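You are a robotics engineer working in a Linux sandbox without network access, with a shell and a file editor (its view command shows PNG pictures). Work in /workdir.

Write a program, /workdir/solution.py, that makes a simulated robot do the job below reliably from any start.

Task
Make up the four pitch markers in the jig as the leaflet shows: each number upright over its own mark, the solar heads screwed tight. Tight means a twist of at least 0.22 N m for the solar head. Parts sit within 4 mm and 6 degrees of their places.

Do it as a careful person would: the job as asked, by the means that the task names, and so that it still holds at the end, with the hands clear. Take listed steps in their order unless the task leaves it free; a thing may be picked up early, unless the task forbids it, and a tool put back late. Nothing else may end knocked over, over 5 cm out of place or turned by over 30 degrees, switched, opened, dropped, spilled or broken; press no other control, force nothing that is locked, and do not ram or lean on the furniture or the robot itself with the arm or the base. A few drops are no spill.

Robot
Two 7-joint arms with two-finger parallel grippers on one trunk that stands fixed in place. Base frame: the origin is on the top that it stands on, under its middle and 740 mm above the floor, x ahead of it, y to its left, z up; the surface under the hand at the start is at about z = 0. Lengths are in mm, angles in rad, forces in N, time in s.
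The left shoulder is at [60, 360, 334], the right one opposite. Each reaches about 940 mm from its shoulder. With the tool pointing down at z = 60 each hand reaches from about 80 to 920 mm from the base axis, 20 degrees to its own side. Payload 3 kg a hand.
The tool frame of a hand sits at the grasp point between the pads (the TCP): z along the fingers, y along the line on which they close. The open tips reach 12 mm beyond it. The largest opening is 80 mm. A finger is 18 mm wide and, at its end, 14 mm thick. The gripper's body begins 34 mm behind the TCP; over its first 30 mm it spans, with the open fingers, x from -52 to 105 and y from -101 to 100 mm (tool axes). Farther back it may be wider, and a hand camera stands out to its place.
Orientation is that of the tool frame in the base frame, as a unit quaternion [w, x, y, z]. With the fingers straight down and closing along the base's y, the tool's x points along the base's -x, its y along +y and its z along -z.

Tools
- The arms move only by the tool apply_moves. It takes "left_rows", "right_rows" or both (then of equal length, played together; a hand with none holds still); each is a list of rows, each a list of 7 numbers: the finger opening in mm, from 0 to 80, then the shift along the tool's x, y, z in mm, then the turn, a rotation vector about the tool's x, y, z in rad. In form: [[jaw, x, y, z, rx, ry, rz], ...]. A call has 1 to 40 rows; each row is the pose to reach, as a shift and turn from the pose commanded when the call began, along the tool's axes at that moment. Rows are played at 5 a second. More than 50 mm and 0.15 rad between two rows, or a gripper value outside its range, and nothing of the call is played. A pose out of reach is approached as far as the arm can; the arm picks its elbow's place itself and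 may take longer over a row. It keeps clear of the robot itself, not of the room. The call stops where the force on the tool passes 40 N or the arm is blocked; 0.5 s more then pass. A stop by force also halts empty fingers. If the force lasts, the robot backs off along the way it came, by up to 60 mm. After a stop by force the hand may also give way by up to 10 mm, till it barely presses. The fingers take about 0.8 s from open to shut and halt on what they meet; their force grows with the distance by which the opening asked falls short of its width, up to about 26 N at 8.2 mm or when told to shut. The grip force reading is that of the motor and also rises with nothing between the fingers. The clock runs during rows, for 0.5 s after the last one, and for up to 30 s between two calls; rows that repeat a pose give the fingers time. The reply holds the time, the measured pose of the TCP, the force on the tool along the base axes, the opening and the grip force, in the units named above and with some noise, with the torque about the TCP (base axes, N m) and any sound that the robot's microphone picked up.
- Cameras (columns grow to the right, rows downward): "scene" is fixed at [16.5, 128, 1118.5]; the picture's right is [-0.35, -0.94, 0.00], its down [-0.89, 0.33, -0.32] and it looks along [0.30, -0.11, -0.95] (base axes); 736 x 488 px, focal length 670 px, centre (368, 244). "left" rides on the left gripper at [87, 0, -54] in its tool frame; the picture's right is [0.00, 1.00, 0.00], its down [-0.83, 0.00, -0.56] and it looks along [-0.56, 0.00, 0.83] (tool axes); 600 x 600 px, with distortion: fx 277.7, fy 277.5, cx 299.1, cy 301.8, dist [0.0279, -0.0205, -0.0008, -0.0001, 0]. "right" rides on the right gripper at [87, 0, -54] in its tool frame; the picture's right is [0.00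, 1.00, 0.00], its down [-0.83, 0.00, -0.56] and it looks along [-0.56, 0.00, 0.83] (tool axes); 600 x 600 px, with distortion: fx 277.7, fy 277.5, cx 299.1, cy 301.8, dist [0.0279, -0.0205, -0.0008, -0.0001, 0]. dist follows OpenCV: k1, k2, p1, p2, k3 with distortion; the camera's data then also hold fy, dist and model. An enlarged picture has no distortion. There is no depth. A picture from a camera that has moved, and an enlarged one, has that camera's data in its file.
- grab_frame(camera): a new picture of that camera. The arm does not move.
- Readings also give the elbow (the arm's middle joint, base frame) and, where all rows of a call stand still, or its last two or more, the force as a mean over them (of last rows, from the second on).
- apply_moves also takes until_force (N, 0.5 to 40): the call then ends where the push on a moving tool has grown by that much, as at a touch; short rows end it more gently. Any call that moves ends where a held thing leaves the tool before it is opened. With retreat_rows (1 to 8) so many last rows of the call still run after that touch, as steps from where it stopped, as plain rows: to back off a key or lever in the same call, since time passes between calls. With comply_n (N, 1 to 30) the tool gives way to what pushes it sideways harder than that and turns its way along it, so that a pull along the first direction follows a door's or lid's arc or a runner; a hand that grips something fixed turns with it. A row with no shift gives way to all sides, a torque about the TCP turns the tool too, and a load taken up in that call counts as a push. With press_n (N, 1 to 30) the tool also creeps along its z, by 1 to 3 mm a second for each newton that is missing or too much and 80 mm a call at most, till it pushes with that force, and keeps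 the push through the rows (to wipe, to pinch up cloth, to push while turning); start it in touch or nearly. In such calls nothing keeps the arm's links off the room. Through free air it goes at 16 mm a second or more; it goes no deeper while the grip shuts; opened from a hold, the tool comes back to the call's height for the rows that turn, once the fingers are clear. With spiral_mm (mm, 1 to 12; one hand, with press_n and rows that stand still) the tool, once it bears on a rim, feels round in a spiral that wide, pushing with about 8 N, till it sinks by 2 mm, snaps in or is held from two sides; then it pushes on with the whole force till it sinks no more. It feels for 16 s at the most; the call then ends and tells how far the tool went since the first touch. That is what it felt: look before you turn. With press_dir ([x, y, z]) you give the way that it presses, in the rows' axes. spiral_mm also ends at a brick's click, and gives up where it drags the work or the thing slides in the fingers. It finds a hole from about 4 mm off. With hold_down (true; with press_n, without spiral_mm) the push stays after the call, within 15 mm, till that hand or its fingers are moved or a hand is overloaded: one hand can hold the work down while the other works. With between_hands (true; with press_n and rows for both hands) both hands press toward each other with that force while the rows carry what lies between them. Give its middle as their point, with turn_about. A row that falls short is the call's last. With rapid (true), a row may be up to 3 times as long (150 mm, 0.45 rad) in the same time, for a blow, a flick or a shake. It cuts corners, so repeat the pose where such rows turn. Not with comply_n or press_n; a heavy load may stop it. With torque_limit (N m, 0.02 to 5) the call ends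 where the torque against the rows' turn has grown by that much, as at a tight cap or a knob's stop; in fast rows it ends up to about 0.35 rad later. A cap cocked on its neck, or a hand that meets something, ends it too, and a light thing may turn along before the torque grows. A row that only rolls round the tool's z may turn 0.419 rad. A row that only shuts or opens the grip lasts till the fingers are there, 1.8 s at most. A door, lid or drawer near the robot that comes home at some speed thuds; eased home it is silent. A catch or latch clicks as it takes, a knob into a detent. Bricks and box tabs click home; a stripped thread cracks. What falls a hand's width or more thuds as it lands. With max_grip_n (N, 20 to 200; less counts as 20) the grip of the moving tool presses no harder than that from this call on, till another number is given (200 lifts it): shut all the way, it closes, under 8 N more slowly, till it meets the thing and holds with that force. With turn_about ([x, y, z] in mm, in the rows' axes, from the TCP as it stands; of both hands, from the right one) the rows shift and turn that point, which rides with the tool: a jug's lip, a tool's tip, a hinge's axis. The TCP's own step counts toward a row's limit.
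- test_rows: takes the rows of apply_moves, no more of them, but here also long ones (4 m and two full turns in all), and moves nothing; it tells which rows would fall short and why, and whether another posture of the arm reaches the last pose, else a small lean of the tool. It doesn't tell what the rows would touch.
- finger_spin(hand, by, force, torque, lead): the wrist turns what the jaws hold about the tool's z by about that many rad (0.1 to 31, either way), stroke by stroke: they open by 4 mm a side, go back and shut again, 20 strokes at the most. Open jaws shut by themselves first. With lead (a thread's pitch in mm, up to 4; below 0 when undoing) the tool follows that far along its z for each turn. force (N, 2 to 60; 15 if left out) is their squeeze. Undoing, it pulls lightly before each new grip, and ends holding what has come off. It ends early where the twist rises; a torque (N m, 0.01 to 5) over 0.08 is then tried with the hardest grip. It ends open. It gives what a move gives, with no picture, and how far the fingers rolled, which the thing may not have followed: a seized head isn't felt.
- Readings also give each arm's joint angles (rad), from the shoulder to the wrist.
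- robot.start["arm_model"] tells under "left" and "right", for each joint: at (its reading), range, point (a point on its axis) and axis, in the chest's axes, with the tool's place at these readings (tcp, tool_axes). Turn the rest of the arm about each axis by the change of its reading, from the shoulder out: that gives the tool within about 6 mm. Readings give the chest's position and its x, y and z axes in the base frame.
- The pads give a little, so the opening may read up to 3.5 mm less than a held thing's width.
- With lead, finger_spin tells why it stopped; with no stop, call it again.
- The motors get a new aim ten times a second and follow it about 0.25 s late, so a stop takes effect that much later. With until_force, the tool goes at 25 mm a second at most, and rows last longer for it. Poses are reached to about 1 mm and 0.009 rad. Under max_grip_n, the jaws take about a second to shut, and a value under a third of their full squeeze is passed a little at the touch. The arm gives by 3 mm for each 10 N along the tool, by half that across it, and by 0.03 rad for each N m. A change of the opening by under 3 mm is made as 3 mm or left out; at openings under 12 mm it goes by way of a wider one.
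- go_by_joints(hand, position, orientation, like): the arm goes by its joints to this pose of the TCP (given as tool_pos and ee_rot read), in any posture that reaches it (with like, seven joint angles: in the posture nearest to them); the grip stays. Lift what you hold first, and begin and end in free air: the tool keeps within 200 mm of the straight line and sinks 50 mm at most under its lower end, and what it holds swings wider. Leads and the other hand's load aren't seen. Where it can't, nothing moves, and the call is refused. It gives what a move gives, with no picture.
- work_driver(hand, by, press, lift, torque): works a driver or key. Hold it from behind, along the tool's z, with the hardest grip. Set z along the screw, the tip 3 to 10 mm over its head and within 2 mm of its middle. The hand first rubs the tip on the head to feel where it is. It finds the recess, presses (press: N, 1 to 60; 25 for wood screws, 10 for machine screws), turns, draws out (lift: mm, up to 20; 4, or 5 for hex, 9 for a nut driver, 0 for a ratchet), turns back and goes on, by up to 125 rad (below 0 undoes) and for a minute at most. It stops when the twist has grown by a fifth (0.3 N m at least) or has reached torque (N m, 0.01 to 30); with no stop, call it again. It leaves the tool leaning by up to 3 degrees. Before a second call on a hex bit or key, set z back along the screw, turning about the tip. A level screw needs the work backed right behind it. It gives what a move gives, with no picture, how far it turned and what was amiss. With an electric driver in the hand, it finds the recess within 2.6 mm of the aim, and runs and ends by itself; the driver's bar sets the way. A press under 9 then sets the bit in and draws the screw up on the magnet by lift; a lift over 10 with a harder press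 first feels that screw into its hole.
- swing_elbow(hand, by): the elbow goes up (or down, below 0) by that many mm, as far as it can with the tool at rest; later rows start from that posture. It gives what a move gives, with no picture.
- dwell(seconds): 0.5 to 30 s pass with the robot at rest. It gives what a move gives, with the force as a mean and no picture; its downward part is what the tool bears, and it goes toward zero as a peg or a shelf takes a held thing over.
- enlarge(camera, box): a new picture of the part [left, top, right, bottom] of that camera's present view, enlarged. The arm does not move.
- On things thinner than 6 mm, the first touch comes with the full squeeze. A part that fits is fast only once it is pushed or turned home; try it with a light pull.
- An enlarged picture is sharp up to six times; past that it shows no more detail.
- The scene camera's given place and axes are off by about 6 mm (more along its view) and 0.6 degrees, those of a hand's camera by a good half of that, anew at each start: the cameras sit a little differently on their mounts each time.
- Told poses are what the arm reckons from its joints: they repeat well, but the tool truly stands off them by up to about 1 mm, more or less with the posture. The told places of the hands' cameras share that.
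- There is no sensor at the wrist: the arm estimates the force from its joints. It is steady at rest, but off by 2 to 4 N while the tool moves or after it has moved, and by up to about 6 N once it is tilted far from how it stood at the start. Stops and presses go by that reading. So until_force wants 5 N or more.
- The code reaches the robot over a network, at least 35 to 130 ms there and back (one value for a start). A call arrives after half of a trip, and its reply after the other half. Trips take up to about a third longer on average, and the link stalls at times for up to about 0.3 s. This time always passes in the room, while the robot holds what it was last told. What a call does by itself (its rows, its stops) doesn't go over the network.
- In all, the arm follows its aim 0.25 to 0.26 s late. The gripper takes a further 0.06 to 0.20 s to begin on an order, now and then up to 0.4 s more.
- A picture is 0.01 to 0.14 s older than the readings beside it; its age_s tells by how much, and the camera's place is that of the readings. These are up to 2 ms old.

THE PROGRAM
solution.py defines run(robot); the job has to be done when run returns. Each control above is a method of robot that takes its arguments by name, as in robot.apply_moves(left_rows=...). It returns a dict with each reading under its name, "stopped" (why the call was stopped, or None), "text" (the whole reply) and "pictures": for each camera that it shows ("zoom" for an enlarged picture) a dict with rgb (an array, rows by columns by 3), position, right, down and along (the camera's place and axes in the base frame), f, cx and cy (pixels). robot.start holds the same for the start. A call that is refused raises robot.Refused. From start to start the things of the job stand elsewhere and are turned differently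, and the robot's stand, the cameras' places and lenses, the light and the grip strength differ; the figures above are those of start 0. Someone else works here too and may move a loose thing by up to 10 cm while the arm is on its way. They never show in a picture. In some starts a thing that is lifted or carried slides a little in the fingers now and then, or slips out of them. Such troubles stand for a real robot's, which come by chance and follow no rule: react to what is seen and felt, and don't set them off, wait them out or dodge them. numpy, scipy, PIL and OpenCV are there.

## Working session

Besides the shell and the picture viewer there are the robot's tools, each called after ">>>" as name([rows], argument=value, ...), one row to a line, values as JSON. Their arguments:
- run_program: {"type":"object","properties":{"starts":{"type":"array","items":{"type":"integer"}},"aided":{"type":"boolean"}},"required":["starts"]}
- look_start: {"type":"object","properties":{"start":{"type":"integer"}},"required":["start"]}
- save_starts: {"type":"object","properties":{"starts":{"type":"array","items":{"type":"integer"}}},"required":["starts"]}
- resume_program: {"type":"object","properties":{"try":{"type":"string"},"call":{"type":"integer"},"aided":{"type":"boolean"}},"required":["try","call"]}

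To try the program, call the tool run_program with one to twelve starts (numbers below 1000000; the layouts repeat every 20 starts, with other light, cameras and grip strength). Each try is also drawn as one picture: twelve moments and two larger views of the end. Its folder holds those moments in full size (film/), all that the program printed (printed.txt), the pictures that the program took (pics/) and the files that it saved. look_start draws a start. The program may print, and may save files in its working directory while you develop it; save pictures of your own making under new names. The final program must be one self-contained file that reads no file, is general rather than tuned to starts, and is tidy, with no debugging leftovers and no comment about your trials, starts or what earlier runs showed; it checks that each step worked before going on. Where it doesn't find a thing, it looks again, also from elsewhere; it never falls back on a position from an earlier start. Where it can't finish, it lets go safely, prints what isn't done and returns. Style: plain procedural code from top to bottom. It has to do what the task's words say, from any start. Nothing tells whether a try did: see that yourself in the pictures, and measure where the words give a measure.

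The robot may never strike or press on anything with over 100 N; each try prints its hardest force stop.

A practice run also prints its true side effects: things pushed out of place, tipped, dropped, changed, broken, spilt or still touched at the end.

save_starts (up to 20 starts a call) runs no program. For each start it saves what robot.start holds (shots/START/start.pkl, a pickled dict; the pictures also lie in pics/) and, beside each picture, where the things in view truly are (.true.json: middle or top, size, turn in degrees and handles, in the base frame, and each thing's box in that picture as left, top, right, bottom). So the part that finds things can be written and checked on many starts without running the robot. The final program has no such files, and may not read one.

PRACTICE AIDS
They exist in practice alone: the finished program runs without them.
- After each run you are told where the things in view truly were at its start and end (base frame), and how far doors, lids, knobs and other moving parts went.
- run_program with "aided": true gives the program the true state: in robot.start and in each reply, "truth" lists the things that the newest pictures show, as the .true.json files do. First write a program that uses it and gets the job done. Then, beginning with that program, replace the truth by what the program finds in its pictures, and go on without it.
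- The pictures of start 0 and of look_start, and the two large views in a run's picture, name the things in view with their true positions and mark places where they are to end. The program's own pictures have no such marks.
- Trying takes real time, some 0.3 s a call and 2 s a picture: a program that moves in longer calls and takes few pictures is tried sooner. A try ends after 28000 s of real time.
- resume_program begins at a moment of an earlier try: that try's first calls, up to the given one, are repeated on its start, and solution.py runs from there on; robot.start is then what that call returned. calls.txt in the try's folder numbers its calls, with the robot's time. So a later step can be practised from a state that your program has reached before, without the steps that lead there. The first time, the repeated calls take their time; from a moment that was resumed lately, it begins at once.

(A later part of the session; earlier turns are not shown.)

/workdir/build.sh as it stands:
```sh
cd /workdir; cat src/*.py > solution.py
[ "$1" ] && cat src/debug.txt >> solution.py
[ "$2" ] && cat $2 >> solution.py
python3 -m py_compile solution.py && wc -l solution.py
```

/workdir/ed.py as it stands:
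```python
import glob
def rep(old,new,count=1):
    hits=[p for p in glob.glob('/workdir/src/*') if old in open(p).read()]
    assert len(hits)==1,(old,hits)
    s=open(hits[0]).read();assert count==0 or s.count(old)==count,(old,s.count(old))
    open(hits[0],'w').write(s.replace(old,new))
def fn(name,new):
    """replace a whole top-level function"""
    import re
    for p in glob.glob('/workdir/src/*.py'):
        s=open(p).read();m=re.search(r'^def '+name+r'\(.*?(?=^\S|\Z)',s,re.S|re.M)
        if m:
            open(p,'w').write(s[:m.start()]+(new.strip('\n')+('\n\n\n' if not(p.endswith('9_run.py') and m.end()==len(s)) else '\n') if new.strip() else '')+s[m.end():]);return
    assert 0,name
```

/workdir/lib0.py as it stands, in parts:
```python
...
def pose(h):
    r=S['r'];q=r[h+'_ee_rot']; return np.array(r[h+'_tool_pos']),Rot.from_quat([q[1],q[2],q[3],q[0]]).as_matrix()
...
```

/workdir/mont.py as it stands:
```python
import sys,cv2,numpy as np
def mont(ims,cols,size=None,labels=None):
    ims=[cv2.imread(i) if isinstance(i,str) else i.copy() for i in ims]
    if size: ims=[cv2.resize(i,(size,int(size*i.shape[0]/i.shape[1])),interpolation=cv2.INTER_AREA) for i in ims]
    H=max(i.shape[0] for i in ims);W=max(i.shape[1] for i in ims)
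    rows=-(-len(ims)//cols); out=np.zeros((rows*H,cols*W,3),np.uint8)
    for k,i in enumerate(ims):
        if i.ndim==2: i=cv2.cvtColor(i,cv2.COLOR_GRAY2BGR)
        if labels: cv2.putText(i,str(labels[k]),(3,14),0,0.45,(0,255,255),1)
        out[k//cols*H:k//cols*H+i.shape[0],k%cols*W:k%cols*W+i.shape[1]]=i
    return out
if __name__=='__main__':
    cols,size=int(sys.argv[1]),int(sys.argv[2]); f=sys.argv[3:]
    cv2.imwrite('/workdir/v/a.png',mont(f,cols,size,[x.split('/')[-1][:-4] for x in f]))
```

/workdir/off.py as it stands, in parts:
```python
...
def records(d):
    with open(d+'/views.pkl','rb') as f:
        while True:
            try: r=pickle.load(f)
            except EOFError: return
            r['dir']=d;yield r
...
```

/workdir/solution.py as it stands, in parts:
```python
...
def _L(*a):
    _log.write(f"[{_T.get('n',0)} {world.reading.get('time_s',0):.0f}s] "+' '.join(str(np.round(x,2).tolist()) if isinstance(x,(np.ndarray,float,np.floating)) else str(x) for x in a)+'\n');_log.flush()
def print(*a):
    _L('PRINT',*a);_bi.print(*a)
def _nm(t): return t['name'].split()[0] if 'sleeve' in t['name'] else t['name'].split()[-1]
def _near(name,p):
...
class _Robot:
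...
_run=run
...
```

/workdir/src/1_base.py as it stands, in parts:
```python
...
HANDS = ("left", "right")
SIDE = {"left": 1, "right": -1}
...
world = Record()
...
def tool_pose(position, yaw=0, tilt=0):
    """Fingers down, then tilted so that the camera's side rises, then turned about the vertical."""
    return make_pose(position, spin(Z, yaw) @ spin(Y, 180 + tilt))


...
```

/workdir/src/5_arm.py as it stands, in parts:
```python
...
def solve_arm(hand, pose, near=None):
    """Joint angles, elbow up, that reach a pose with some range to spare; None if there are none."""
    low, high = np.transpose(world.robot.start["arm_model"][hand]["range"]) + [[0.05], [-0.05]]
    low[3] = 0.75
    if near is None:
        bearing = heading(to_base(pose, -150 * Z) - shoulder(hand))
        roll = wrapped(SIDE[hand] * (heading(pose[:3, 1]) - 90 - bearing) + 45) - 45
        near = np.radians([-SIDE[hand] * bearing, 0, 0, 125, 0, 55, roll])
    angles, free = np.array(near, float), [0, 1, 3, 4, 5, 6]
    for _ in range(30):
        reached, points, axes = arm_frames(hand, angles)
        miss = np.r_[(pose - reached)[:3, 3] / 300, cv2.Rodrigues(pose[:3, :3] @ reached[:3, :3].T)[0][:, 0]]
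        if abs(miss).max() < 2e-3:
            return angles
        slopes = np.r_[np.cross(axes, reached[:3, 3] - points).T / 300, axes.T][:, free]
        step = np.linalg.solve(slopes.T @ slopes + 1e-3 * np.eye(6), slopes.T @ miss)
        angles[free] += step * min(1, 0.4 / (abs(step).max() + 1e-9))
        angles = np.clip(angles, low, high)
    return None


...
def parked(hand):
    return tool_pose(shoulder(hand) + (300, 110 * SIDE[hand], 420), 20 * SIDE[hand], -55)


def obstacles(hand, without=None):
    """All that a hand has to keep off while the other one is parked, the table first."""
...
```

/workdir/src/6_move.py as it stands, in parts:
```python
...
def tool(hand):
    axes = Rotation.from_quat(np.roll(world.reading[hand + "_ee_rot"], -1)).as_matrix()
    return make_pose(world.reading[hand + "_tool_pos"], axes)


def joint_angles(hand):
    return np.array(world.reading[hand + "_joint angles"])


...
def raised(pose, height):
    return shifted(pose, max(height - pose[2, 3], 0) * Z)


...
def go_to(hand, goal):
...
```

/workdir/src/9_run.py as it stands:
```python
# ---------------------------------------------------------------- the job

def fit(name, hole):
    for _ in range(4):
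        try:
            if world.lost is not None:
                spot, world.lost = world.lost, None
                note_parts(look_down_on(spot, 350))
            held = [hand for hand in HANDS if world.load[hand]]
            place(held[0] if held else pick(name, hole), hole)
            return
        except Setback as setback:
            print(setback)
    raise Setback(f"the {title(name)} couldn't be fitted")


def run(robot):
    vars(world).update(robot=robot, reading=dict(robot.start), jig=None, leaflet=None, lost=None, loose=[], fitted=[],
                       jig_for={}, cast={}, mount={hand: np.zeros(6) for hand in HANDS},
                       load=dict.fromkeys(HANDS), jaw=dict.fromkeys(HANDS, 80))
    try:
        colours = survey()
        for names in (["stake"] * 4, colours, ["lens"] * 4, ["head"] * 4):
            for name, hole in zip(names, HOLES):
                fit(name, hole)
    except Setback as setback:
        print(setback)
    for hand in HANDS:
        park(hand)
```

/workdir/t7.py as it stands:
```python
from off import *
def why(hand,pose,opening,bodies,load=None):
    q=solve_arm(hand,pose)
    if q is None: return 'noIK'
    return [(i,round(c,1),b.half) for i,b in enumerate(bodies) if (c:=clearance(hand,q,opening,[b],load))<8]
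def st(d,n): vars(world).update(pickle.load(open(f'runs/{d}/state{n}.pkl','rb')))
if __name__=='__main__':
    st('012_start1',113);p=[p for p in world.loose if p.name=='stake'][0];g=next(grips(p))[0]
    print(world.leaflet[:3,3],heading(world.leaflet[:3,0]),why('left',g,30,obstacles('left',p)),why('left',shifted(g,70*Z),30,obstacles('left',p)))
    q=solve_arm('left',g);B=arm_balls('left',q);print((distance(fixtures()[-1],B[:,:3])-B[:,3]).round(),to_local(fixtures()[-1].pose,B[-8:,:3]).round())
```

>>> run_program(starts=[4,5,6,7,8,9], aided=true)

```text
start 4: the program crashed; ended at 41 s after 184 calls; force stops 0; side effects: none; picture: runs/014_start4/film.png
truly, at the start (base frame, mm): marker stake middle [433.0, 424.0, 28.0], turned -67.0 degrees; green number sleeve middle [427.0, -261.0, 25.0], turned 34.0 degrees; marker lens middle [517.0, -223.0, 14.0], turned -161.0 degrees; marker stake middle [452.0, 377.0, 28.0], turned -67.0 degrees; blue number sleeve middle [443.0, 24.0, 25.0], turned -99.0 degrees; marker lens middle [276.0, -90.0, 14.0], turned 111.0 degrees; marker stake middle [471.0, 331.0, 28.0], turned -67.0 degrees; red number sleeve middle [265.0, 34.0, 25.0], turned 146.0 degrees; marker lens middle [482.0, -48.0, 14.0], turned 77.0 degrees; marker stake middle [490.0, 285.0, 28.0], turned -67.0 degrees; yellow number sleeve middle [506.0, 156.0, 25.0], turned 4.0 degrees; marker lens middle [567.0, -295.0, 14.0], turned -107.0 degrees; solar head middle [234.0, -204.0, 9.0], turned 172.0 degrees; solar head middle [316.0, -290.0, 9.0], turned 40.0 degrees; solar head middle [470.0, -413.0, 9.0], turned 104.0 degrees; marker leaflet middle [678.0, -27.0, 133.0], turned -96.0 degrees
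truly, at the end (base frame, mm): marker stake middle [433.0, 424.0, 28.0], turned -67.0 degrees; green number sleeve middle [427.0, -261.0, 25.0], turned 34.0 degrees; marker lens middle [517.0, -223.0, 14.0], turned -161.0 degrees; marker stake middle [452.0, 377.0, 28.0], turned -67.0 degrees; blue number sleeve middle [443.0, 24.0, 25.0], turned -99.0 degrees; marker lens middle [276.0, -90.0, 14.0], turned 111.0 degrees; marker stake middle [471.0, 331.0, 28.0], turned -67.0 degrees; red number sleeve middle [265.0, 34.0, 25.0], turned 146.0 degrees; marker lens middle [482.0, -48.0, 14.0], turned 77.0 degrees; marker stake middle [490.0, 285.0, 28.0], turned -67.0 degrees; yellow number sleeve middle [506.0, 156.0, 25.0], turned 4.0 degrees; marker lens middle [567.0, -295.0, 14.0], turned -107.0 degrees; solar head middle [234.0, -204.0, 9.0], turned 172.0 degrees; solar head middle [316.0, -290.0, 9.0], turned 40.0 degrees; solar head middle [470.0, -413.0, 9.0], turned 104.0 degrees; stake cradle middle [461.0, 354.0, 14.0], turned -67.0 degrees
othing moved
a move was refused: it found no way there; nothing moved
a move was refused: it found no way there; nothing moved
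a move was refused: it found no way there; nothing moved
a move was refused: it found no way there; nothing moved
a move was refused: it found no way there; nothing moved
a move was refused: it found no way there; nothing moved
a move was refused: it found no way there; nothing moved
a move was refused: it found no way there; nothing moved
a move was refused: it found no way there; nothing moved
a move was refused: it found no way there; nothing moved
a move was refused: it found no way there; nothing moved
a move was refused: it found no way there; nothing moved
a move was refused: it found no way there; nothing moved
a move was refused: it found no way there; nothing moved
a move was refused: it found no way there; nothing moved
a move was refused: it found no way there; nothing moved
a move was refused: it found no way there; nothing moved
a move was refused: it found no way there; nothing moved
a move was refused: it found no way there; nothing moved
a move was refused: it found no way there; nothing moved
a move was refused: it found no way there; nothing moved
a move was refused: it found no way there; nothing moved
a move was refused: it found no way there; nothing moved
a move was refused: it found no way there; nothing moved
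a move was refused: it found no way there; nothing moved
a move was refused: it found no way there; nothing moved
a move was refused: it found no way there; nothing moved
the jig and the leaflet don't show
Traceback (most recent call last):
  File "solution.py", line 1154, in run
    _run(_Robot(robot));_L('END',_time.process_time())
    ~~~~^^^^^^^^^^^^^^^
  File "solution.py", line 1090, in run
    park(hand)
    ~~~~^^^^^^
  File "solution.py", line 777, in park
    go_to(hand, parked(hand))
    ~~~~~^^^^^^^^^^^^^^^^^^^^
  File "solution.py", line 767, in go_to
    stopped = act(world.robot.go_by_joints, hand=hand, position=pose[:3, 3].tolist(),
  File "solution.py", line 694, in act
    raise Setback(f"a move was refused: {refusal}") from None
<run_path>.Setback: a move was refused: it found no way there; nothing moved

start 5: the program crashed; ended at 37 s after 184 calls; force stops 0; side effects: none; picture: runs/014_start5/film.png
truly, at the start (base frame, mm): marker stake middle [444.0, 426.0, 28.0], turned -85.0 degrees; green number sleeve middle [514.0, -249.0, 25.0], turned -180.0 degrees; marker lens middle [132.0, -118.0, 14.0], turned 96.0 degrees; marker stake middle [448.0, 376.0, 28.0], turned -85.0 degrees; blue number sleeve middle [192.0, 138.0, 25.0], turned -66.0 degrees; marker lens middle [451.0, -247.0, 14.0], turned 109.0 degrees; marker stake middle [453.0, 326.0, 28.0], turned -85.0 degrees; red number sleeve middle [475.0, -10.0, 25.0], turned 95.0 degrees; marker lens middle [368.0, -298.0, 14.0], turned -11.0 degrees; marker stake middle [458.0, 276.0, 28.0], turned -85.0 degrees; yellow number sleeve middle [125.0, -187.0, 25.0], turned 67.0 degrees; marker lens middle [305.0, -157.0, 14.0], turned -98.0 degrees; solar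 head middle [255.0, -305.0, 9.0], turned -140.0 degrees; solar head middle [531.0, -125.0, 9.0], turned -145.0 degrees; solar head middle [225.0, -420.0, 9.0], turned 121.0 degrees; solar head middle [515.0, -366.0, 9.0], turned -30.0 degrees
truly, at the end (base frame, mm): marker stake middle [444.0, 426.0, 28.0], turned -85.0 degrees; green number sleeve middle [514.0, -249.0, 25.0], turned -180.0 degrees; marker lens middle [132.0, -118.0, 14.0], turned 96.0 degrees; marker stake middle [448.0, 376.0, 28.0], turned -85.0 degrees; blue number sleeve middle [192.0, 138.0, 25.0], turned -66.0 degrees; marker lens middle [451.0, -247.0, 14.0], turned 109.0 degrees; marker stake middle [453.0, 326.0, 28.0], turned -85.0 degrees; red number sleeve middle [475.0, -10.0, 25.0], turned 95.0 degrees; marker lens middle [368.0, -298.0, 14.0], turned -11.0 degrees; marker stake middle [458.0, 276.0, 28.0], turned -85.0 degrees; yellow number sleeve middle [125.0, -187.0, 25.0], turned 67.0 degrees; marker lens middle [305.0, -157.0, 14.0], turned -98.0 degrees; solar head middle [255.0, -305.0, 9.0], turned -140.0 degrees; solar head middle [531.0, -125.0, 9.0], turned -145.0 degrees; solar head middle [225.0, -420.0, 9.0], turned 121.0 degrees; solar head middle [515.0, -366.0, 9.0], turned -30.0 degrees
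othing moved
a move was refused: it found no way there; nothing moved
a move was refused: it found no way there; nothing moved
a move was refused: it found no way there; nothing moved
a move was refused: it found no way there; nothing moved
a move was refused: it found no way there; nothing moved
a move was refused: it found no way there; nothing moved
a move was refused: it found no way there; nothing moved
a move was refused: it found no way there; nothing moved
a move was refused: it found no way there; nothing moved
a move was refused: it found no way there; nothing moved
a move was refused: it found no way there; nothing moved
a move was refused: it found no way there; nothing moved
a move was refused: it found no way there; nothing moved
a move was refused: it found no way there; nothing moved
a move was refused: it found no way there; nothing moved
a move was refused: it found no way there; nothing moved
a move was refused: it found no way there; nothing moved
a move was refused: it found no way there; nothing moved
a move was refused: it found no way there; nothing moved
a move was refused: it found no way there; nothing moved
a move was refused: it found no way there; nothing moved
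a move was refused: it found no way there; nothing moved
a move was refused: it found no way there; nothing moved
a move was refused: it found no way there; nothing moved
a move was refused: it found no way there; nothing moved
a move was refused: it found no way there; nothing moved
a move was refused: it found no way there; nothing moved
the jig and the leaflet don't show
Traceback (most recent call last):
  File "solution.py", line 1154, in run
    _run(_Robot(robot));_L('END',_time.process_time())
    ~~~~^^^^^^^^^^^^^^^
  File "solution.py", line 1090, in run
    park(hand)
    ~~~~^^^^^^
  File "solution.py", line 777, in park
    go_to(hand, parked(hand))
    ~~~~~^^^^^^^^^^^^^^^^^^^^
  File "solution.py", line 767, in go_to
    stopped = act(world.robot.go_by_joints, hand=hand, position=pose[:3, 3].tolist(),
  File "solution.py", line 694, in act
    raise Setback(f"a move was refused: {refusal}") from None
<run_path>.Setback: a move was refused: it found no way there; nothing moved

start 6: the program crashed; ended at 36 s after 184 calls; force stops 0; side effects: none; picture: runs/014_start6/film.png
truly, at the start (base frame, mm): marker stake middle [267.0, 365.0, 28.0], turned -55.0 degrees; green number sleeve middle [318.0, -98.0, 25.0], turned -88.0 degrees; marker lens middle [188.0, -42.0, 14.0], turned 61.0 degrees; marker stake middle [296.0, 324.0, 28.0], turned -55.0 degrees; blue number sleeve middle [268.0, 0.0, 25.0], turned -127.0 degrees; marker lens middle [299.0, -189.0, 14.0], turned -34.0 degrees; marker stake middle [325.0, 283.0, 28.0], turned -55.0 degrees; red number sleeve middle [311.0, -432.0, 25.0], turned 38.0 degrees; marker lens middle [563.0, -295.0, 14.0], turned 127.0 degrees; marker stake middle [354.0, 242.0,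 28.0], turned -55.0 degrees; yellow number sleeve middle [500.0, 48.0, 25.0], turned -76.0 degrees; marker lens middle [293.0, -298.0, 14.0], turned -110.0 degrees; solar head middle [216.0, -196.0, 9.0], turned -152.0 degrees; solar head middle [496.0, -186.0, 9.0], turned 9.0 degrees; solar head middle [457.0, -342.0, 9.0], turned 101.0 degrees; solar head middle [608.0, -430.0, 9.0], turned 110.0 degrees
truly, at the end (base frame, mm): marker stake middle [267.0, 365.0, 28.0], turned -55.0 degrees; green number sleeve middle [318.0, -98.0, 25.0], turned -88.0 degrees; marker lens middle [188.0, -42.0, 14.0], turned 61.0 degrees; marker stake middle [296.0, 324.0, 28.0], turned -55.0 degrees; blue number sleeve middle [268.0, 0.0, 25.0], turned -127.0 degrees; marker lens middle [299.0, -189.0, 14.0], turned -34.0 degrees; marker stake middle [325.0, 283.0, 28.0], turned -55.0 degrees; red number sleeve middle [311.0, -432.0, 25.0], turned 38.0 degrees; marker lens middle [563.0, -295.0, 14.0], turned 127.0 degrees; marker stake middle [354.0, 242.0, 28.0], turned -55.0 degrees; yellow number sleeve middle [500.0, 48.0, 25.0], turned -76.0 degrees; marker lens middle [293.0, -298.0, 14.0], turned -110.0 degrees; solar head middle [216.0, -196.0, 9.0], turned -152.0 degrees; solar head middle [496.0, -186.0, 9.0], turned 9.0 degrees; solar head middle [457.0, -342.0, 9.0], turned 101.0 degrees; solar head middle [608.0, -430.0, 9.0], turned 110.0 degrees
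othing moved
a move was refused: it found no way there; nothing moved
a move was refused: it found no way there; nothing moved
a move was refused: it found no way there; nothing moved
a move was refused: it found no way there; nothing moved
a move was refused: it found no way there; nothing moved
a move was refused: it found no way there; nothing moved
a move was refused: it found no way there; nothing moved
a move was refused: it found no way there; nothing moved
a move was refused: it found no way there; nothing moved
a move was refused: it found no way there; nothing moved
a move was refused: it found no way there; nothing moved
a move was refused: it found no way there; nothing moved
a move was refused: it found no way there; nothing moved
a move was refused: it found no way there; nothing moved
a move was refused: it found no way there; nothing moved
a move was refused: it found no way there; nothing moved
a move was refused: it found no way there; nothing moved
a move was refused: it found no way there; nothing moved
a move was refused: it found no way there; nothing moved
a move was refused: it found no way there; nothing moved
a move was refused: it found no way there; nothing moved
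a move was refused: it found no way there; nothing moved
a move was refused: it found no way there; nothing moved
a move was refused: it found no way there; nothing moved
a move was refused: it found no way there; nothing moved
a move was refused: it found no way there; nothing moved
a move was refused: it found no way there; nothing moved
the jig and the leaflet don't show
Traceback (most recent call last):
  File "solution.py", line 1154, in run
    _run(_Robot(robot));_L('END',_time.process_time())
    ~~~~^^^^^^^^^^^^^^^
  File "solution.py", line 1090, in run
    park(hand)
    ~~~~^^^^^^
  File "solution.py", line 777, in park
    go_to(hand, parked(hand))
    ~~~~~^^^^^^^^^^^^^^^^^^^^
  File "solution.py", line 767, in go_to
    stopped = act(world.robot.go_by_joints, hand=hand, position=pose[:3, 3].tolist(),
  File "solution.py", line 694, in act
    raise Setback(f"a move was refused: {refusal}") from None
<run_path>.Setback: a move was refused: it found no way there; nothing moved

start 7: the program crashed; ended at 30 s after 184 calls; force stops 0; side effects: none; picture: runs/014_start7/film.png
truly, at the start (base frame, mm): marker stake middle [404.0, 290.0, 28.0], turned -102.0 degrees; green number sleeve middle [71.0, 170.0, 25.0], turned 42.0 degrees; marker lens middle [166.0, -250.0, 14.0], turned -160.0 degrees; marker stake middle [394.0, 241.0, 28.0], turned -102.0 degrees; blue number sleeve middle [175.0, 172.0, 25.0], turned 175.0 degrees; marker lens middle [249.0, -371.0, 14.0], turned -64.0 degrees; marker stake middle [384.0, 192.0, 28.0], turned -102.0 degrees; red number sleeve middle [101.0, 53.0, 25.0], turned -111.0 degrees; marker lens middle [412.0, -65.0, 14.0], turned 158.0 degrees; marker stake middle [374.0, 143.0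, 28.0], turned -102.0 degrees; yellow number sleeve middle [424.0, 9.0, 25.0], turned -62.0 degrees; marker lens middle [365.0, -532.0, 14.0], turned -177.0 degrees; solar head middle [36.0, -209.0, 9.0], turned 65.0 degrees; solar head middle [330.0, -362.0, 9.0], turned -174.0 degrees; solar head middle [437.0, -306.0, 9.0], turned -4.0 degrees; solar head middle [416.0, -146.0, 9.0], turned -155.0 degrees
truly, at the end (base frame, mm): marker stake middle [404.0, 290.0, 28.0], turned -102.0 degrees; green number sleeve middle [71.0, 170.0, 25.0], turned 42.0 degrees; marker lens middle [166.0, -250.0, 14.0], turned -160.0 degrees; marker stake middle [394.0, 241.0, 28.0], turned -102.0 degrees; blue number sleeve middle [175.0, 172.0, 25.0], turned 175.0 degrees; marker lens middle [249.0, -371.0, 14.0], turned -64.0 degrees; marker stake middle [384.0, 192.0, 28.0], turned -102.0 degrees; red number sleeve middle [101.0, 53.0, 25.0], turned -111.0 degrees; marker lens middle [412.0, -65.0, 14.0], turned 158.0 degrees; marker stake middle [374.0, 143.0, 28.0], turned -102.0 degrees; yellow number sleeve middle [424.0, 9.0, 25.0], turned -62.0 degrees; marker lens middle [365.0, -532.0, 14.0], turned -177.0 degrees; solar head middle [36.0, -209.0, 9.0], turned 65.0 degrees; solar head middle [330.0, -362.0, 9.0], turned -174.0 degrees; solar head middle [437.0, -306.0, 9.0], turned -4.0 degrees; solar head middle [416.0, -146.0, 9.0], turned -155.0 degrees
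othing moved
a move was refused: it found no way there; nothing moved
a move was refused: it found no way there; nothing moved
a move was refused: it found no way there; nothing moved
a move was refused: it found no way there; nothing moved
a move was refused: it found no way there; nothing moved
a move was refused: it found no way there; nothing moved
a move was refused: it found no way there; nothing moved
a move was refused: it found no way there; nothing moved
a move was refused: it found no way there; nothing moved
a move was refused: it found no way there; nothing moved
a move was refused: it found no way there; nothing moved
a move was refused: it found no way there; nothing moved
a move was refused: it found no way there; nothing moved
a move was refused: it found no way there; nothing moved
a move was refused: it found no way there; nothing moved
a move was refused: it found no way there; nothing moved
a move was refused: it found no way there; nothing moved
a move was refused: it found no way there; nothing moved
a move was refused: it found no way there; nothing moved
a move was refused: it found no way there; nothing moved
a move was refused: it found no way there; nothing moved
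a move was refused: it found no way there; nothing moved
a move was refused: it found no way there; nothing moved
a move was refused: it found no way there; nothing moved
a move was refused: it found no way there; nothing moved
a move was refused: it found no way there; nothing moved
a move was refused: it found no way there; nothing moved
the jig and the leaflet don't show
Traceback (most recent call last):
  File "solution.py", line 1154, in run
    _run(_Robot(robot));_L('END',_time.process_time())
    ~~~~^^^^^^^^^^^^^^^
  File "solution.py", line 1090, in run
    park(hand)
    ~~~~^^^^^^
  File "solution.py", line 777, in park
    go_to(hand, parked(hand))
    ~~~~~^^^^^^^^^^^^^^^^^^^^
  File "solution.py", line 767, in go_to
    stopped = act(world.robot.go_by_joints, hand=hand, position=pose[:3, 3].tolist(),
  File "solution.py", line 694, in act
    raise Setback(f"a move was refused: {refusal}") from None
<run_path>.Setback: a move was refused: it found no way there; nothing moved

start 8: the program crashed; ended at 28 s after 184 calls; force stops 0; side effects: none; picture: runs/014_start8/film.png
truly, at the start (base frame, mm): marker stake middle [298.0, 336.0, 28.0], turned -129.0 degrees; green number sleeve middle [203.0, -196.0, 25.0], turned -158.0 degrees; marker lens middle [283.0, -116.0, 14.0], turned -38.0 degrees; marker stake middle [266.0, 298.0, 28.0], turned -129.0 degrees; blue number sleeve middle [503.0, 156.0, 25.0], turned -146.0 degrees; marker lens middle [449.0, 79.0, 14.0], turned -64.0 degrees; marker stake middle [235.0, 259.0, 28.0], turned -129.0 degrees; red number sleeve middle [464.0, -220.0, 25.0], turned 167.0 degrees; marker lens middle [141.0, -75.0, 14.0], turned -178.0 degrees; marker stake middle [203.0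, 220.0, 28.0], turned -129.0 degrees; yellow number sleeve middle [183.0, 60.0, 25.0], turned -108.0 degrees; marker lens middle [404.0, -308.0, 14.0], turned -28.0 degrees; solar head middle [264.0, -338.0, 9.0], turned -39.0 degrees; solar head middle [550.0, -294.0, 9.0], turned -95.0 degrees; solar head middle [488.0, -13.0, 9.0], turned -79.0 degrees; solar head middle [443.0, -107.0, 9.0], turned 84.0 degrees
truly, at the end (base frame, mm): marker stake middle [298.0, 336.0, 28.0], turned -129.0 degrees; green number sleeve middle [203.0, -196.0, 25.0], turned -158.0 degrees; marker lens middle [283.0, -116.0, 14.0], turned -38.0 degrees; marker stake middle [266.0, 298.0, 28.0], turned -129.0 degrees; blue number sleeve middle [503.0, 156.0, 25.0], turned -146.0 degrees; marker lens middle [449.0, 79.0, 14.0], turned -64.0 degrees; marker stake middle [235.0, 259.0, 28.0], turned -129.0 degrees; red number sleeve middle [464.0, -220.0, 25.0], turned 167.0 degrees; marker lens middle [141.0, -75.0, 14.0], turned -178.0 degrees; marker stake middle [203.0, 220.0, 28.0], turned -129.0 degrees; yellow number sleeve middle [183.0, 60.0, 25.0], turned -108.0 degrees; marker lens middle [404.0, -308.0, 14.0], turned -28.0 degrees; solar head middle [264.0, -338.0, 9.0], turned -39.0 degrees; solar head middle [550.0, -294.0, 9.0], turned -95.0 degrees; solar head middle [488.0, -13.0, 9.0], turned -79.0 degrees; solar head middle [443.0, -107.0, 9.0], turned 84.0 degrees
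othing moved
a move was refused: it found no way there; nothing moved
a move was refused: it found no way there; nothing moved
a move was refused: it found no way there; nothing moved
a move was refused: it found no way there; nothing moved
a move was refused: it found no way there; nothing moved
a move was refused: it found no way there; nothing moved
a move was refused: it found no way there; nothing moved
a move was refused: it found no way there; nothing moved
a move was refused: it found no way there; nothing moved
a move was refused: it found no way there; nothing moved
a move was refused: it found no way there; nothing moved
a move was refused: it found no way there; nothing moved
a move was refused: it found no way there; nothing moved
a move was refused: it found no way there; nothing moved
a move was refused: it found no way there; nothing moved
a move was refused: it found no way there; nothing moved
a move was refused: it found no way there; nothing moved
a move was refused: it found no way there; nothing moved
a move was refused: it found no way there; nothing moved
a move was refused: it found no way there; nothing moved
a move was refused: it found no way there; nothing moved
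a move was refused: it found no way there; nothing moved
a move was refused: it found no way there; nothing moved
a move was refused: it found no way there; nothing moved
a move was refused: it found no way there; nothing moved
a move was refused: it found no way there; nothing moved
a move was refused: it found no way there; nothing moved
the jig and the leaflet don't show
Traceback (most recent call last):
  File "solution.py", line 1154, in run
    _run(_Robot(robot));_L('END',_time.process_time())
    ~~~~^^^^^^^^^^^^^^^
  File "solution.py", line 1090, in run
    park(hand)
    ~~~~^^^^^^
  File "solution.py", line 777, in park
    go_to(hand, parked(hand))
    ~~~~~^^^^^^^^^^^^^^^^^^^^
  File "solution.py", line 767, in go_to
    stopped = act(world.robot.go_by_joints, hand=hand, position=pose[:3, 3].tolist(),
  File "solution.py", line 694, in act
    raise Setback(f"a move was refused: {refusal}") from None
<run_path>.Setback: a move was refused: it found no way there; nothing moved

start 9: the program crashed; ended at 35 s after 185 calls; force stops 0; side effects: none; picture: runs/014_start9/film.png
truly, at the start (base frame, mm): marker stake middle [442.0, 323.0, 28.0], turned -95.0 degrees; green number sleeve middle [114.0, -121.0, 25.0], turned -39.0 degrees; marker lens middle [426.0, -455.0, 14.0], turned -129.0 degrees; marker stake middle [438.0, 273.0, 28.0], turned -95.0 degrees; blue number sleeve middle [202.0, 121.0, 25.0], turned -48.0 degrees; marker lens middle [89.0, -228.0, 14.0], turned 58.0 degrees; marker stake middle [434.0, 223.0, 28.0], turned -95.0 degrees; red number sleeve middle [263.0, -353.0, 25.0], turned 33.0 degrees; marker lens middle [436.0, -182.0, 14.0], turned 99.0 degrees; marker stake middle [430.0, 173.0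, 28.0], turned -95.0 degrees; yellow number sleeve middle [198.0, -64.0, 25.0], turned -50.0 degrees; marker lens middle [343.0, -459.0, 14.0], turned -105.0 degrees; solar head middle [211.0, -224.0, 9.0], turned -5.0 degrees; solar head middle [528.0, -313.0, 9.0], turned -92.0 degrees; solar head middle [389.0, -321.0, 9.0], turned -85.0 degrees; solar head middle [441.0, -548.0, 9.0], turned -141.0 degrees
truly, at the end (base frame, mm): marker stake middle [442.0, 323.0, 28.0], turned -95.0 degrees; green number sleeve middle [114.0, -121.0, 25.0], turned -39.0 degrees; marker lens middle [426.0, -455.0, 14.0], turned -129.0 degrees; marker stake middle [438.0, 273.0, 28.0], turned -95.0 degrees; blue number sleeve middle [202.0, 121.0, 25.0], turned -48.0 degrees; marker lens middle [89.0, -228.0, 14.0], turned 58.0 degrees; marker stake middle [434.0, 223.0, 28.0], turned -95.0 degrees; red number sleeve middle [263.0, -353.0, 25.0], turned 33.0 degrees; marker lens middle [436.0, -182.0, 14.0], turned 99.0 degrees; marker stake middle [430.0, 173.0, 28.0], turned -95.0 degrees; yellow number sleeve middle [198.0, -64.0, 25.0], turned -50.0 degrees; marker lens middle [343.0, -459.0, 14.0], turned -105.0 degrees; solar head middle [211.0, -224.0, 9.0], turned -5.0 degrees; solar head middle [528.0, -313.0, 9.0], turned -92.0 degrees; solar head middle [389.0, -321.0, 9.0], turned -85.0 degrees; solar head middle [441.0, -548.0, 9.0], turned -141.0 degrees
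othing moved
a move was refused: it found no way there; nothing moved
a move was refused: it found no way there; nothing moved
a move was refused: it found no way there; nothing moved
a move was refused: it found no way there; nothing moved
a move was refused: it found no way there; nothing moved
a move was refused: it found no way there; nothing moved
a move was refused: it found no way there; nothing moved
a move was refused: it found no way there; nothing moved
a move was refused: it found no way there; nothing moved
a move was refused: it found no way there; nothing moved
a move was refused: it found no way there; nothing moved
a move was refused: it found no way there; nothing moved
a move was refused: it found no way there; nothing moved
a move was refused: it found no way there; nothing moved
a move was refused: it found no way there; nothing moved
a move was refused: it found no way there; nothing moved
a move was refused: it found no way there; nothing moved
a move was refused: it found no way there; nothing moved
a move was refused: it found no way there; nothing moved
a move was refused: it found no way there; nothing moved
a move was refused: it found no way there; nothing moved
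a move was refused: it found no way there; nothing moved
a move was refused: it found no way there; nothing moved
a move was refused: it found no way there; nothing moved
a move was refused: it found no way there; nothing moved
a move was refused: it found no way there; nothing moved
a move was refused: it found no way there; nothing moved
the jig and the leaflet don't show
Traceback (most recent call last):
  File "solution.py", line 1154, in run
    _run(_Robot(robot));_L('END',_time.process_time())
    ~~~~^^^^^^^^^^^^^^^
  File "solution.py", line 1090, in run
    park(hand)
    ~~~~^^^^^^
  File "solution.py", line 777, in park
    go_to(hand, parked(hand))
    ~~~~~^^^^^^^^^^^^^^^^^^^^
  File "solution.py", line 767, in go_to
    stopped = act(world.robot.go_by_joints, hand=hand, position=pose[:3, 3].tolist(),
  File "solution.py", line 694, in act
    raise Setback(f"a move was refused: {refusal}") from None
<run_path>.Setback: a move was refused: it found no way there; nothing moved
```

```bash
cd /workdir && head -5 runs/014_start4/log.txt | cut -c1-160;head -4 runs/014_start9/log.txt | cut -c1-160; python3 - <<'EOF'
from off import *
for h in HANDS: print(solve_arm(h,parked(h)).round(2))
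EOF
rm -rf runs/014_start[5-8]
```

```text
[1 0s]   go_by survey/look_down_on/look_from/travel/park/go_to r [546.7, -320.8, 558.6] F [1.8, 0.8, -0.5] w 79.9  
[2 2s] REFUSED go_by_joints survey/look_down_on/look_from/travel/park/go_to it found no way there; nothing moved
[2 2s] PRINT a move was refused: it found no way there; nothing moved
[3 2s] REFUSED go_by_joints survey/look_down_on/look_from/travel/park/go_to it found no way there; nothing moved
[3 2s] PRINT a move was refused: it found no way there; nothing moved
[1 0s]   go_by survey/look_down_on/look_from/travel/park/go_to r [535.6, -371.9, 549.2] F [-1.4, 0.5, -1.3] w 80.0  
[2 2s] REFUSED go_by_joints survey/look_down_on/look_from/travel/park/go_to it found no way there; nothing moved
[2 2s] PRINT a move was refused: it found no way there; nothing moved
[3 2s] REFUSED go_by_joints survey/look_down_on/look_from/travel/park/go_to it found no way there; nothing moved
[-0.35 -1.    0.    2.17  0.    1.01 -0.  ]
[-0.35 -1.    0.    2.17  0.    1.01 -0.  ]
```

```bash
cd /workdir && python3 - <<'EOF'
from ed import *
rep("""    _L('PRINT',*a);_bi.print(*a)
""","""    _L('PRINT',*a);_T['p']=_T.get('p',0)+1
    if _T['p']>14: raise SystemError('many')
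""")
rep("""    _run(_Robot(robot));_L('END',_time.process_time())""","""    try: _run(_Robot(robot))
    except Exception: _L('CRASH',_tb.format_exc());_bi.print('CRASH')
    _L('END',_time.process_time())""")
EOF
cat > x1.py <<'EOF'
def survey():
    def probe(hand,poses,tag):
        st=tool(hand);rows=[[58,*p[:3,3],*cv2.Rodrigues(p[:3,:3])[0][:,0]] for p in [np.linalg.inv(st)@q for q in poses]]
        _L(tag,world.robot.test_rows(**{hand+'_rows':np.array(rows).tolist()})['text'].split('(',1)[-1])
    go_to('right',tool_pose((450,-450,400),-20))
    for x,t in ((360,-55),(450,-55),(450,0),(550,-55)):
        probe('right',[tool_pose((x,-470,z),-20,t) for z in range(450,840,10)],(x,t))
    for x,z,t in ((400,600,-40),(360,600,-55),(400,650,-40),(420,700,-40),(450,750,-55)):
        try: go_to('right',tool_pose((x,-470,z),-20,t));_L(joint_angles('right'))
        except Setback: pass
    1/0
EOF
./build.sh debug x1.py
```

```text
1168 solution.py
```

>>> run_program(starts=[4], aided=true)

```text
start 4: the program ran to its end; ended at 9 s after 10 calls; force stops 0; side effects: none; picture: runs/015_start4/film.png
truly, at the start (base frame, mm): marker stake middle [433.0, 424.0, 28.0], turned -67.0 degrees; green number sleeve middle [427.0, -261.0, 25.0], turned 34.0 degrees; marker lens middle [517.0, -223.0, 14.0], turned -161.0 degrees; marker stake middle [452.0, 377.0, 28.0], turned -67.0 degrees; blue number sleeve middle [443.0, 24.0, 25.0], turned -99.0 degrees; marker lens middle [276.0, -90.0, 14.0], turned 111.0 degrees; marker stake middle [471.0, 331.0, 28.0], turned -67.0 degrees; red number sleeve middle [265.0, 34.0, 25.0], turned 146.0 degrees; marker lens middle [482.0, -48.0, 14.0], turned 77.0 degrees; marker stake middle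 [490.0, 285.0, 28.0], turned -67.0 degrees; yellow number sleeve middle [506.0, 156.0, 25.0], turned 4.0 degrees; marker lens middle [567.0, -295.0, 14.0], turned -107.0 degrees; solar head middle [234.0, -204.0, 9.0], turned 172.0 degrees; solar head middle [316.0, -290.0, 9.0], turned 40.0 degrees; solar head middle [470.0, -413.0, 9.0], turned 104.0 degrees; marker leaflet middle [678.0, -27.0, 133.0], turned -96.0 degrees
truly, at the end (base frame, mm): marker stake middle [433.0, 424.0, 28.0], turned -67.0 degrees; green number sleeve middle [427.0, -261.0, 25.0], turned 34.0 degrees; marker lens middle [517.0, -223.0, 14.0], turned -161.0 degrees; marker stake middle [452.0, 377.0, 28.0], turned -67.0 degrees; blue number sleeve middle [443.0, 24.0, 25.0], turned -99.0 degrees; marker lens middle [276.0, -90.0, 14.0], turned 111.0 degrees; marker stake middle [471.0, 331.0, 28.0], turned -67.0 degrees; red number sleeve middle [265.0, 34.0, 25.0], turned 146.0 degrees; marker lens middle [482.0, -48.0, 14.0], turned 77.0 degrees; marker stake middle [490.0, 285.0, 28.0], turned -67.0 degrees; yellow number sleeve middle [506.0, 156.0, 25.0], turned 4.0 degrees; marker lens middle [567.0, -295.0, 14.0], turned -107.0 degrees; solar head middle [234.0, -204.0, 9.0], turned 172.0 degrees; solar head middle [316.0, -290.0, 9.0], turned 40.0 degrees; solar head middle [470.0, -413.0, 9.0], turned 104.0 degrees; stake cradle middle [461.0, 354.0, 14.0], turned -67.0 degrees
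CRASH
```

```bash
cd /workdir && head -18 runs/015_start4/log.txt | cut -c1-200
```

```text
[1 0s]   go_by survey/go_to r [450.7, -449.5, 399.7] F [2.4, 0.4, -0.2] w 79.9  
[2 3s] (360, -55) every row is in reach
[3 3s] (450, -55) every row is in reach
[4 3s] (450, 0) row 34: the arm is stretched; short by 7.0 mm and 0.0 rad; no clear posture reaches the last pose from here)
[5 3s] (550, -55) every row is in reach
[6 3s]   go_by survey/go_to r [400.1, -469.5, 600.3] F [2.1, 0.6, -1.6] w 79.9  
[6 5s] [-0.29, -0.98, -0.0, 2.44, -0.05, 0.98, 0.06]
[7 5s] REFUSED go_by_joints survey/go_to it found no way there; nothing moved
[8 5s]   go_by survey/go_to r [400.2, -470.2, 649.8] F [1.7, 0.7, -1.3] w 79.9  
[8 7s] [-0.29, -0.92, -0.0, 2.28, -0.05, 1.09, 0.06]
[9 7s]   go_by survey/go_to r [419.9, -470.1, 699.5] F [1.8, 1.2, -0.5] w 79.9  
[9 8s] [-0.29, -0.8, 0.01, 2.08, -0.04, 1.17, 0.07]
[10 8s]   go_by survey/go_to r [449.8, -470.2, 749.9] F [1.2, -1.3, -1.6] w 79.9  
[10 9s] [-0.25, -0.78, 0.0, 2.08, -0.11, 0.89, 0.13]
[10 9s] CRASH Traceback (most recent call last):
  File "solution.py", line 1155, in run
    try: _run(_Robot(robot))
         ~~~~^^^^^^^^^^^^^^^
```

```bash
cd /workdir && python3 - <<'EOF'
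from ed import *
rep("    low[3] = 0.75\n","    low[1], low[3] = -0.9, 0.75  # neither leaning far back nor stretched straight\n")
rep("(300, 110 * SIDE[hand], 420)","(390, 110 * SIDE[hand], 420)")
EOF
./build.sh debug
```

```text
1157 solution.py
```

>>> run_program(starts=[7], aided=true)

```text
start 7: the program ran to its end; ended at 129 s after 70 calls; force stops 0; side effects: none; picture: runs/016_start7/film.png
truly, at the start (base frame, mm): marker stake middle [404.0, 290.0, 28.0], turned -102.0 degrees; green number sleeve middle [71.0, 170.0, 25.0], turned 42.0 degrees; marker lens middle [166.0, -250.0, 14.0], turned -160.0 degrees; marker stake middle [394.0, 241.0, 28.0], turned -102.0 degrees; blue number sleeve middle [175.0, 172.0, 25.0], turned 175.0 degrees; marker lens middle [249.0, -371.0, 14.0], turned -64.0 degrees; marker stake middle [384.0, 192.0, 28.0], turned -102.0 degrees; red number sleeve middle [101.0, 53.0, 25.0], turned -111.0 degrees; marker lens middle [412.0, -65.0, 14.0], turned 158.0 degrees; marker stake middle [374.0, 143.0, 28.0], turned -102.0 degrees; yellow number sleeve middle [424.0, 9.0, 25.0], turned -62.0 degrees; marker lens middle [365.0, -532.0, 14.0], turned -177.0 degrees; solar head middle [36.0, -209.0, 9.0], turned 65.0 degrees; solar head middle [330.0, -362.0, 9.0], turned -174.0 degrees; solar head middle [437.0, -306.0, 9.0], turned -4.0 degrees; solar head middle [416.0, -146.0, 9.0], turned -155.0 degrees
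truly, at the end (base frame, mm): marker stake middle [274.0, 65.0, 73.0], turned 180.0 degrees; green number sleeve middle [71.0, 170.0, 25.0], turned 42.0 degrees; marker lens middle [166.0, -250.0, 14.0], turned -160.0 degrees; blue number sleeve middle [175.0, 172.0, 25.0], turned 175.0 degrees; marker lens middle [249.0, -371.0, 14.0], turned -64.0 degrees; red number sleeve middle [101.0, 53.0, 25.0], turned -111.0 degrees; marker lens middle [412.0, -65.0, 14.0], turned 158.0 degrees; marker stake middle [374.0, 143.0, 28.0], turned -102.0 degrees; yellow number sleeve middle [424.0, 9.0, 25.0], turned -62.0 degrees; marker lens middle [365.0, -532.0, 14.0], turned -177.0 degrees; solar head middle [36.0, -209.0, 9.0], turned 65.0 degrees; solar head middle [330.0, -362.0, 9.0], turned -174.0 degrees; solar head middle [437.0, -306.0, 9.0], turned -4.0 degrees; solar head middle [416.0, -146.0, 9.0], turned -155.0 degrees; stake cradle middle [388.0, 217.0, 14.0], turned -102.0 degrees; marker leaflet middle [598.0, -35.0, 133.0], turned -91.0 degrees
CRASH
```

```bash
cd /workdir; grep -E "PRINT|GRIP|DONE|CRASH|END|REFUSED" runs/016_start7/log.txt | cut -c1-160 | uniq
```

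```text
[51 67s] GRIP stake [403.58, 290.47, 28.0] [0.98, -0.22, 0.0] ('left', -12, 0.67) 0.08
[70 129s] DONE stake 135 ([0.3, 0.1, -0.1], 180.0, 0)
[70 129s] GRIP stake [373.35, 141.82, 28.0] [0.98, -0.2, -0.0] ('left', -11, 0.5) 0.19
[70 129s] PRINT the left arm has no free way
[70 129s] GRIP stake [373.35, 141.82, 28.0] [0.98, -0.2, -0.0] ('left', -11, 0.5) 0.19
[70 129s] PRINT the left arm has no free way
[70 129s] GRIP stake [373.35, 141.82, 28.0] [0.98, -0.2, -0.0] ('left', -11, 0.5) 0.19
[70 129s] PRINT the left arm has no free way
[70 129s] GRIP stake [373.35, 141.82, 28.0] [0.98, -0.2, -0.0] ('left', -11, 0.5) 0.19
[70 129s] PRINT the left arm has no free way
[70 129s] PRINT the stake couldn't be fitted
[70 129s] CRASH Traceback (most recent call last):
[70 129s] END 47.4
```

```bash
cd /workdir && grep -E "^\[(5[1-9]|6.) " runs/016_start7/log.txt | cut -c1-150; cat > t8.py <<'EOF'
from t7 import *
st('016_start7',70)
r=list(records('runs/016_start7'))[-1];T=r['tool'];print(T[:3,3],solve_arm('left',T).round(2),why('left',T,80,obstacles('left')))
for h in range(130,300,20): print(h,why('left',raised(T,h),80,obstacles('left')))
print([(p.name,p.pose[:2,3].round().tolist()) for p in world.loose])
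EOF
python3 t8.py
```

```text
[51 67s] CAL left 6 [0.46, 5.96, -5.7] [-0.17, -0.45, 0.0] [273.67, -70.12, 50.13] -0.01 0.5
[51 67s]   SEE yellow:0.96/2.6 red:0.93/1.9 green:0.85/1.0 blue:0.80/2.0 head:0.91/3.1 stake:0.85/0.7 lens:0.80/3.4 stake:0.78/0.8 stake:0.72/0.7 stak
[51 67s]   SEE red:0.96/0.5 yellow:0.95/1.6 lens:0.96/1.3 head:0.96/0.5 head:0.95/0.3 lens:0.94/1.1 head:0.94/2.0 head:0.92/0.7 lens:0.84/0.9 lens:0.7
[51 67s]   SEE yellow:0.97/1.2 green:0.91/0.5 red:0.88/0.3 head:0.98/1.1 blue:0.78/0.8 head:0.98/0.3 lens:0.97/1.7 head:0.97/0.4 head:0.95/0.7 stake:0
[51 67s]   SEE red:0.93/0.4 yellow:0.89/1.1 blue:0.89/1.1 green:0.80/0.6 head:0.97/0.9 head:0.97/0.4 head:0.95/0.4 lens:0.92/1.5 lens:0.91/0.3 lens:0.
[51 67s]   SEE head:0.97/1.0 yellow:0.76/1.2 lens:0.93/1.7 lens:0.90/1.9 head:0.84/2.1 lens:0.80/0.6
[51 67s]   SEE lens:0.81/1.1 stake:0.79/1.3 stake:0.71/2.2 stake:0.68/2.3 head:0.63/0.6 head:0.62@178,177FALSE
[51 67s]   SEE head:0.99/0.6 head:0.99/0.1 lens:0.88/0.6 lens:0.86/0.7
[51 67s]   SEE yellow:0.97/0.6 blue:0.79/3.4 head:0.97/2.3 lens:0.92/0.3 head:0.88/0.6 stake:0.73/1.4 lens:0.65/0.8
[51 67s]   SEE yellow:0.97/0.4 head:0.99/0.3 head:0.98/3.4 head:0.95/1.5 lens:0.94/0.5 lens:0.70/2.4
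[51 67s]   SEE red:0.90/0.2 green:0.90/0.3 yellow:0.90/0.6 blue:0.86/0.9 head:0.97/1.7 head:0.96/1.1 lens:0.93/1.8 head:0.90/0.7 lens:0.86/1.0 lens:0.
[51 67s]   SEE head:0.94/0.8 lens:0.92/1.0 head:0.84/0.6 lens:0.62/0.4
[51 67s]   SEE blue:0.75/1.0 stake:0.82/0.6 head:0.80/2.9 lens:0.79/1.6 head:0.74/1.3 stake:0.74/0.9 stake:0.72/0.7
[51 67s]   SEE head:0.98/1.0 head:0.97/0.5 lens:0.89/0.4 lens:0.88/0.9 lens:0.71/0.6 head:0.60/3.9
[51 67s]   SEE head:0.98/0.9 head:0.97/4.5 lens:0.96/0.7 head:0.96/2.0 lens:0.78/2.4
[51 67s]   SEE yellow:0.99/0.5 blue:0.79/3.5 head:0.94/1.5 lens:0.90/0.5 head:0.83@144,235FALSE stake:0.68/1.8 lens(L):0.62@150,-257FALSE
[51 67s] STEP stake 135
[51 67s] GRIP stake [403.58, 290.47, 28.0] [0.98, -0.22, 0.0] ('left', -12, 0.67) 0.08
[52 67s]   apply pick/travel/go_to/glide l [290.0, -95.7, 200.1] F [-0.3, 2.5, -0.4] w 79.9  
[53 93s]   go_by pick/travel/go_to l [426.1, 285.7, 200.6] F [2.2, 0.1, -1.8] w 79.9  
[54 98s]   apply pick/travel/go_to/arrive/glide l [427.3, 285.2, 98.9] F [0.9, 1.6, -0.4] w 79.9  
[56 101s]   SEE blue:0.76/2.1 stake:0.93/0.3 stake:0.86/1.4 head:0.76@125,146FALSE head(L):0.74@436,284FALSE stake:0.69/0.6
[57 101s]   apply pick/arrive/glide l [426.4, 284.6, 61.5] F [1.2, 1.0, -0.6] w 29.7  
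[58 104s]   apply pick/arrive/glide l [427.2, 286.3, 30.5] F [2.2, 1.2, 0.9] w 29.7  
[59 106s]   apply pick/settle/arrive/glide l [427.0, 285.2, 29.3] F [2.7, 2.5, 0.8] w 29.7  
[60 107s]   apply pick/set_jaw l [427.1, 285.1, 29.5] F [2.5, 0.1, 1.2] w 15.4  
[61 108s]   apply pick/arrive/glide l [426.5, 285.1, 100.6] F [1.6, 1.8, -0.2] w 15.4 held [0.0, 0.0, 0.1] tilt 90 
[62 110s]   go_by place/travel/go_to l [273.6, 66.2, 159.4] F [1.7, 0.6, -0.8] w 15.4 held [-0.2, 0.3, -0.5] tilt 0 
[65 119s]   apply place/glide l [273.6, 66.9, 97.3] F [2.6, 0.6, 0.4] w 15.4 held [-0.7, 0.2, -0.1] tilt 1 
[66 123s]   apply place/set_jaw l [273.6, 66.9, 97.3] F [2.6, 0.6, 0.8] w 30.5  
[67 124s]   apply place/glide l [273.1, 104.1, 130.4] F [2.2, 1.1, 0.9] w 30.5  
[68 126s]   apply place/set_jaw l [273.1, 104.0, 130.3] F [2.2, 1.1, 0.8] w 79.9  
[273.1 104.  130.3] [ 0.73 -0.18  0.    2.97  1.97  0.65 -2.7 ] [(4, np.float64(2.3), (103, 400))]
130 [(4, np.float64(2.3), (103, 400))]
150 noIK
170 noIK
190 noIK
210 noIK
230 noIK
250 noIK
270 noIK
290 noIK
[('blue', [174.0, 170.0]), ('stake', [373.0, 142.0]), ('stake', [394.0, 241.0]), ('yellow', [424.0, 9.0]), ('head', [414.0, -146.0]), ('lens', [412.0, -66.0]), ('head', [32.0, -211.0]), ('head', [330.0, -364.0]), ('lens', [247.0, -373.0]), ('lens', [165.0, -250.0]), ('head', [433.0, -306.0]), ('red', [101.0, 53.0]), ('green', [71.0, 170.0]), ('stake', [384.0, 192.0]), ('lens', [364.0, -533.0])]
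```

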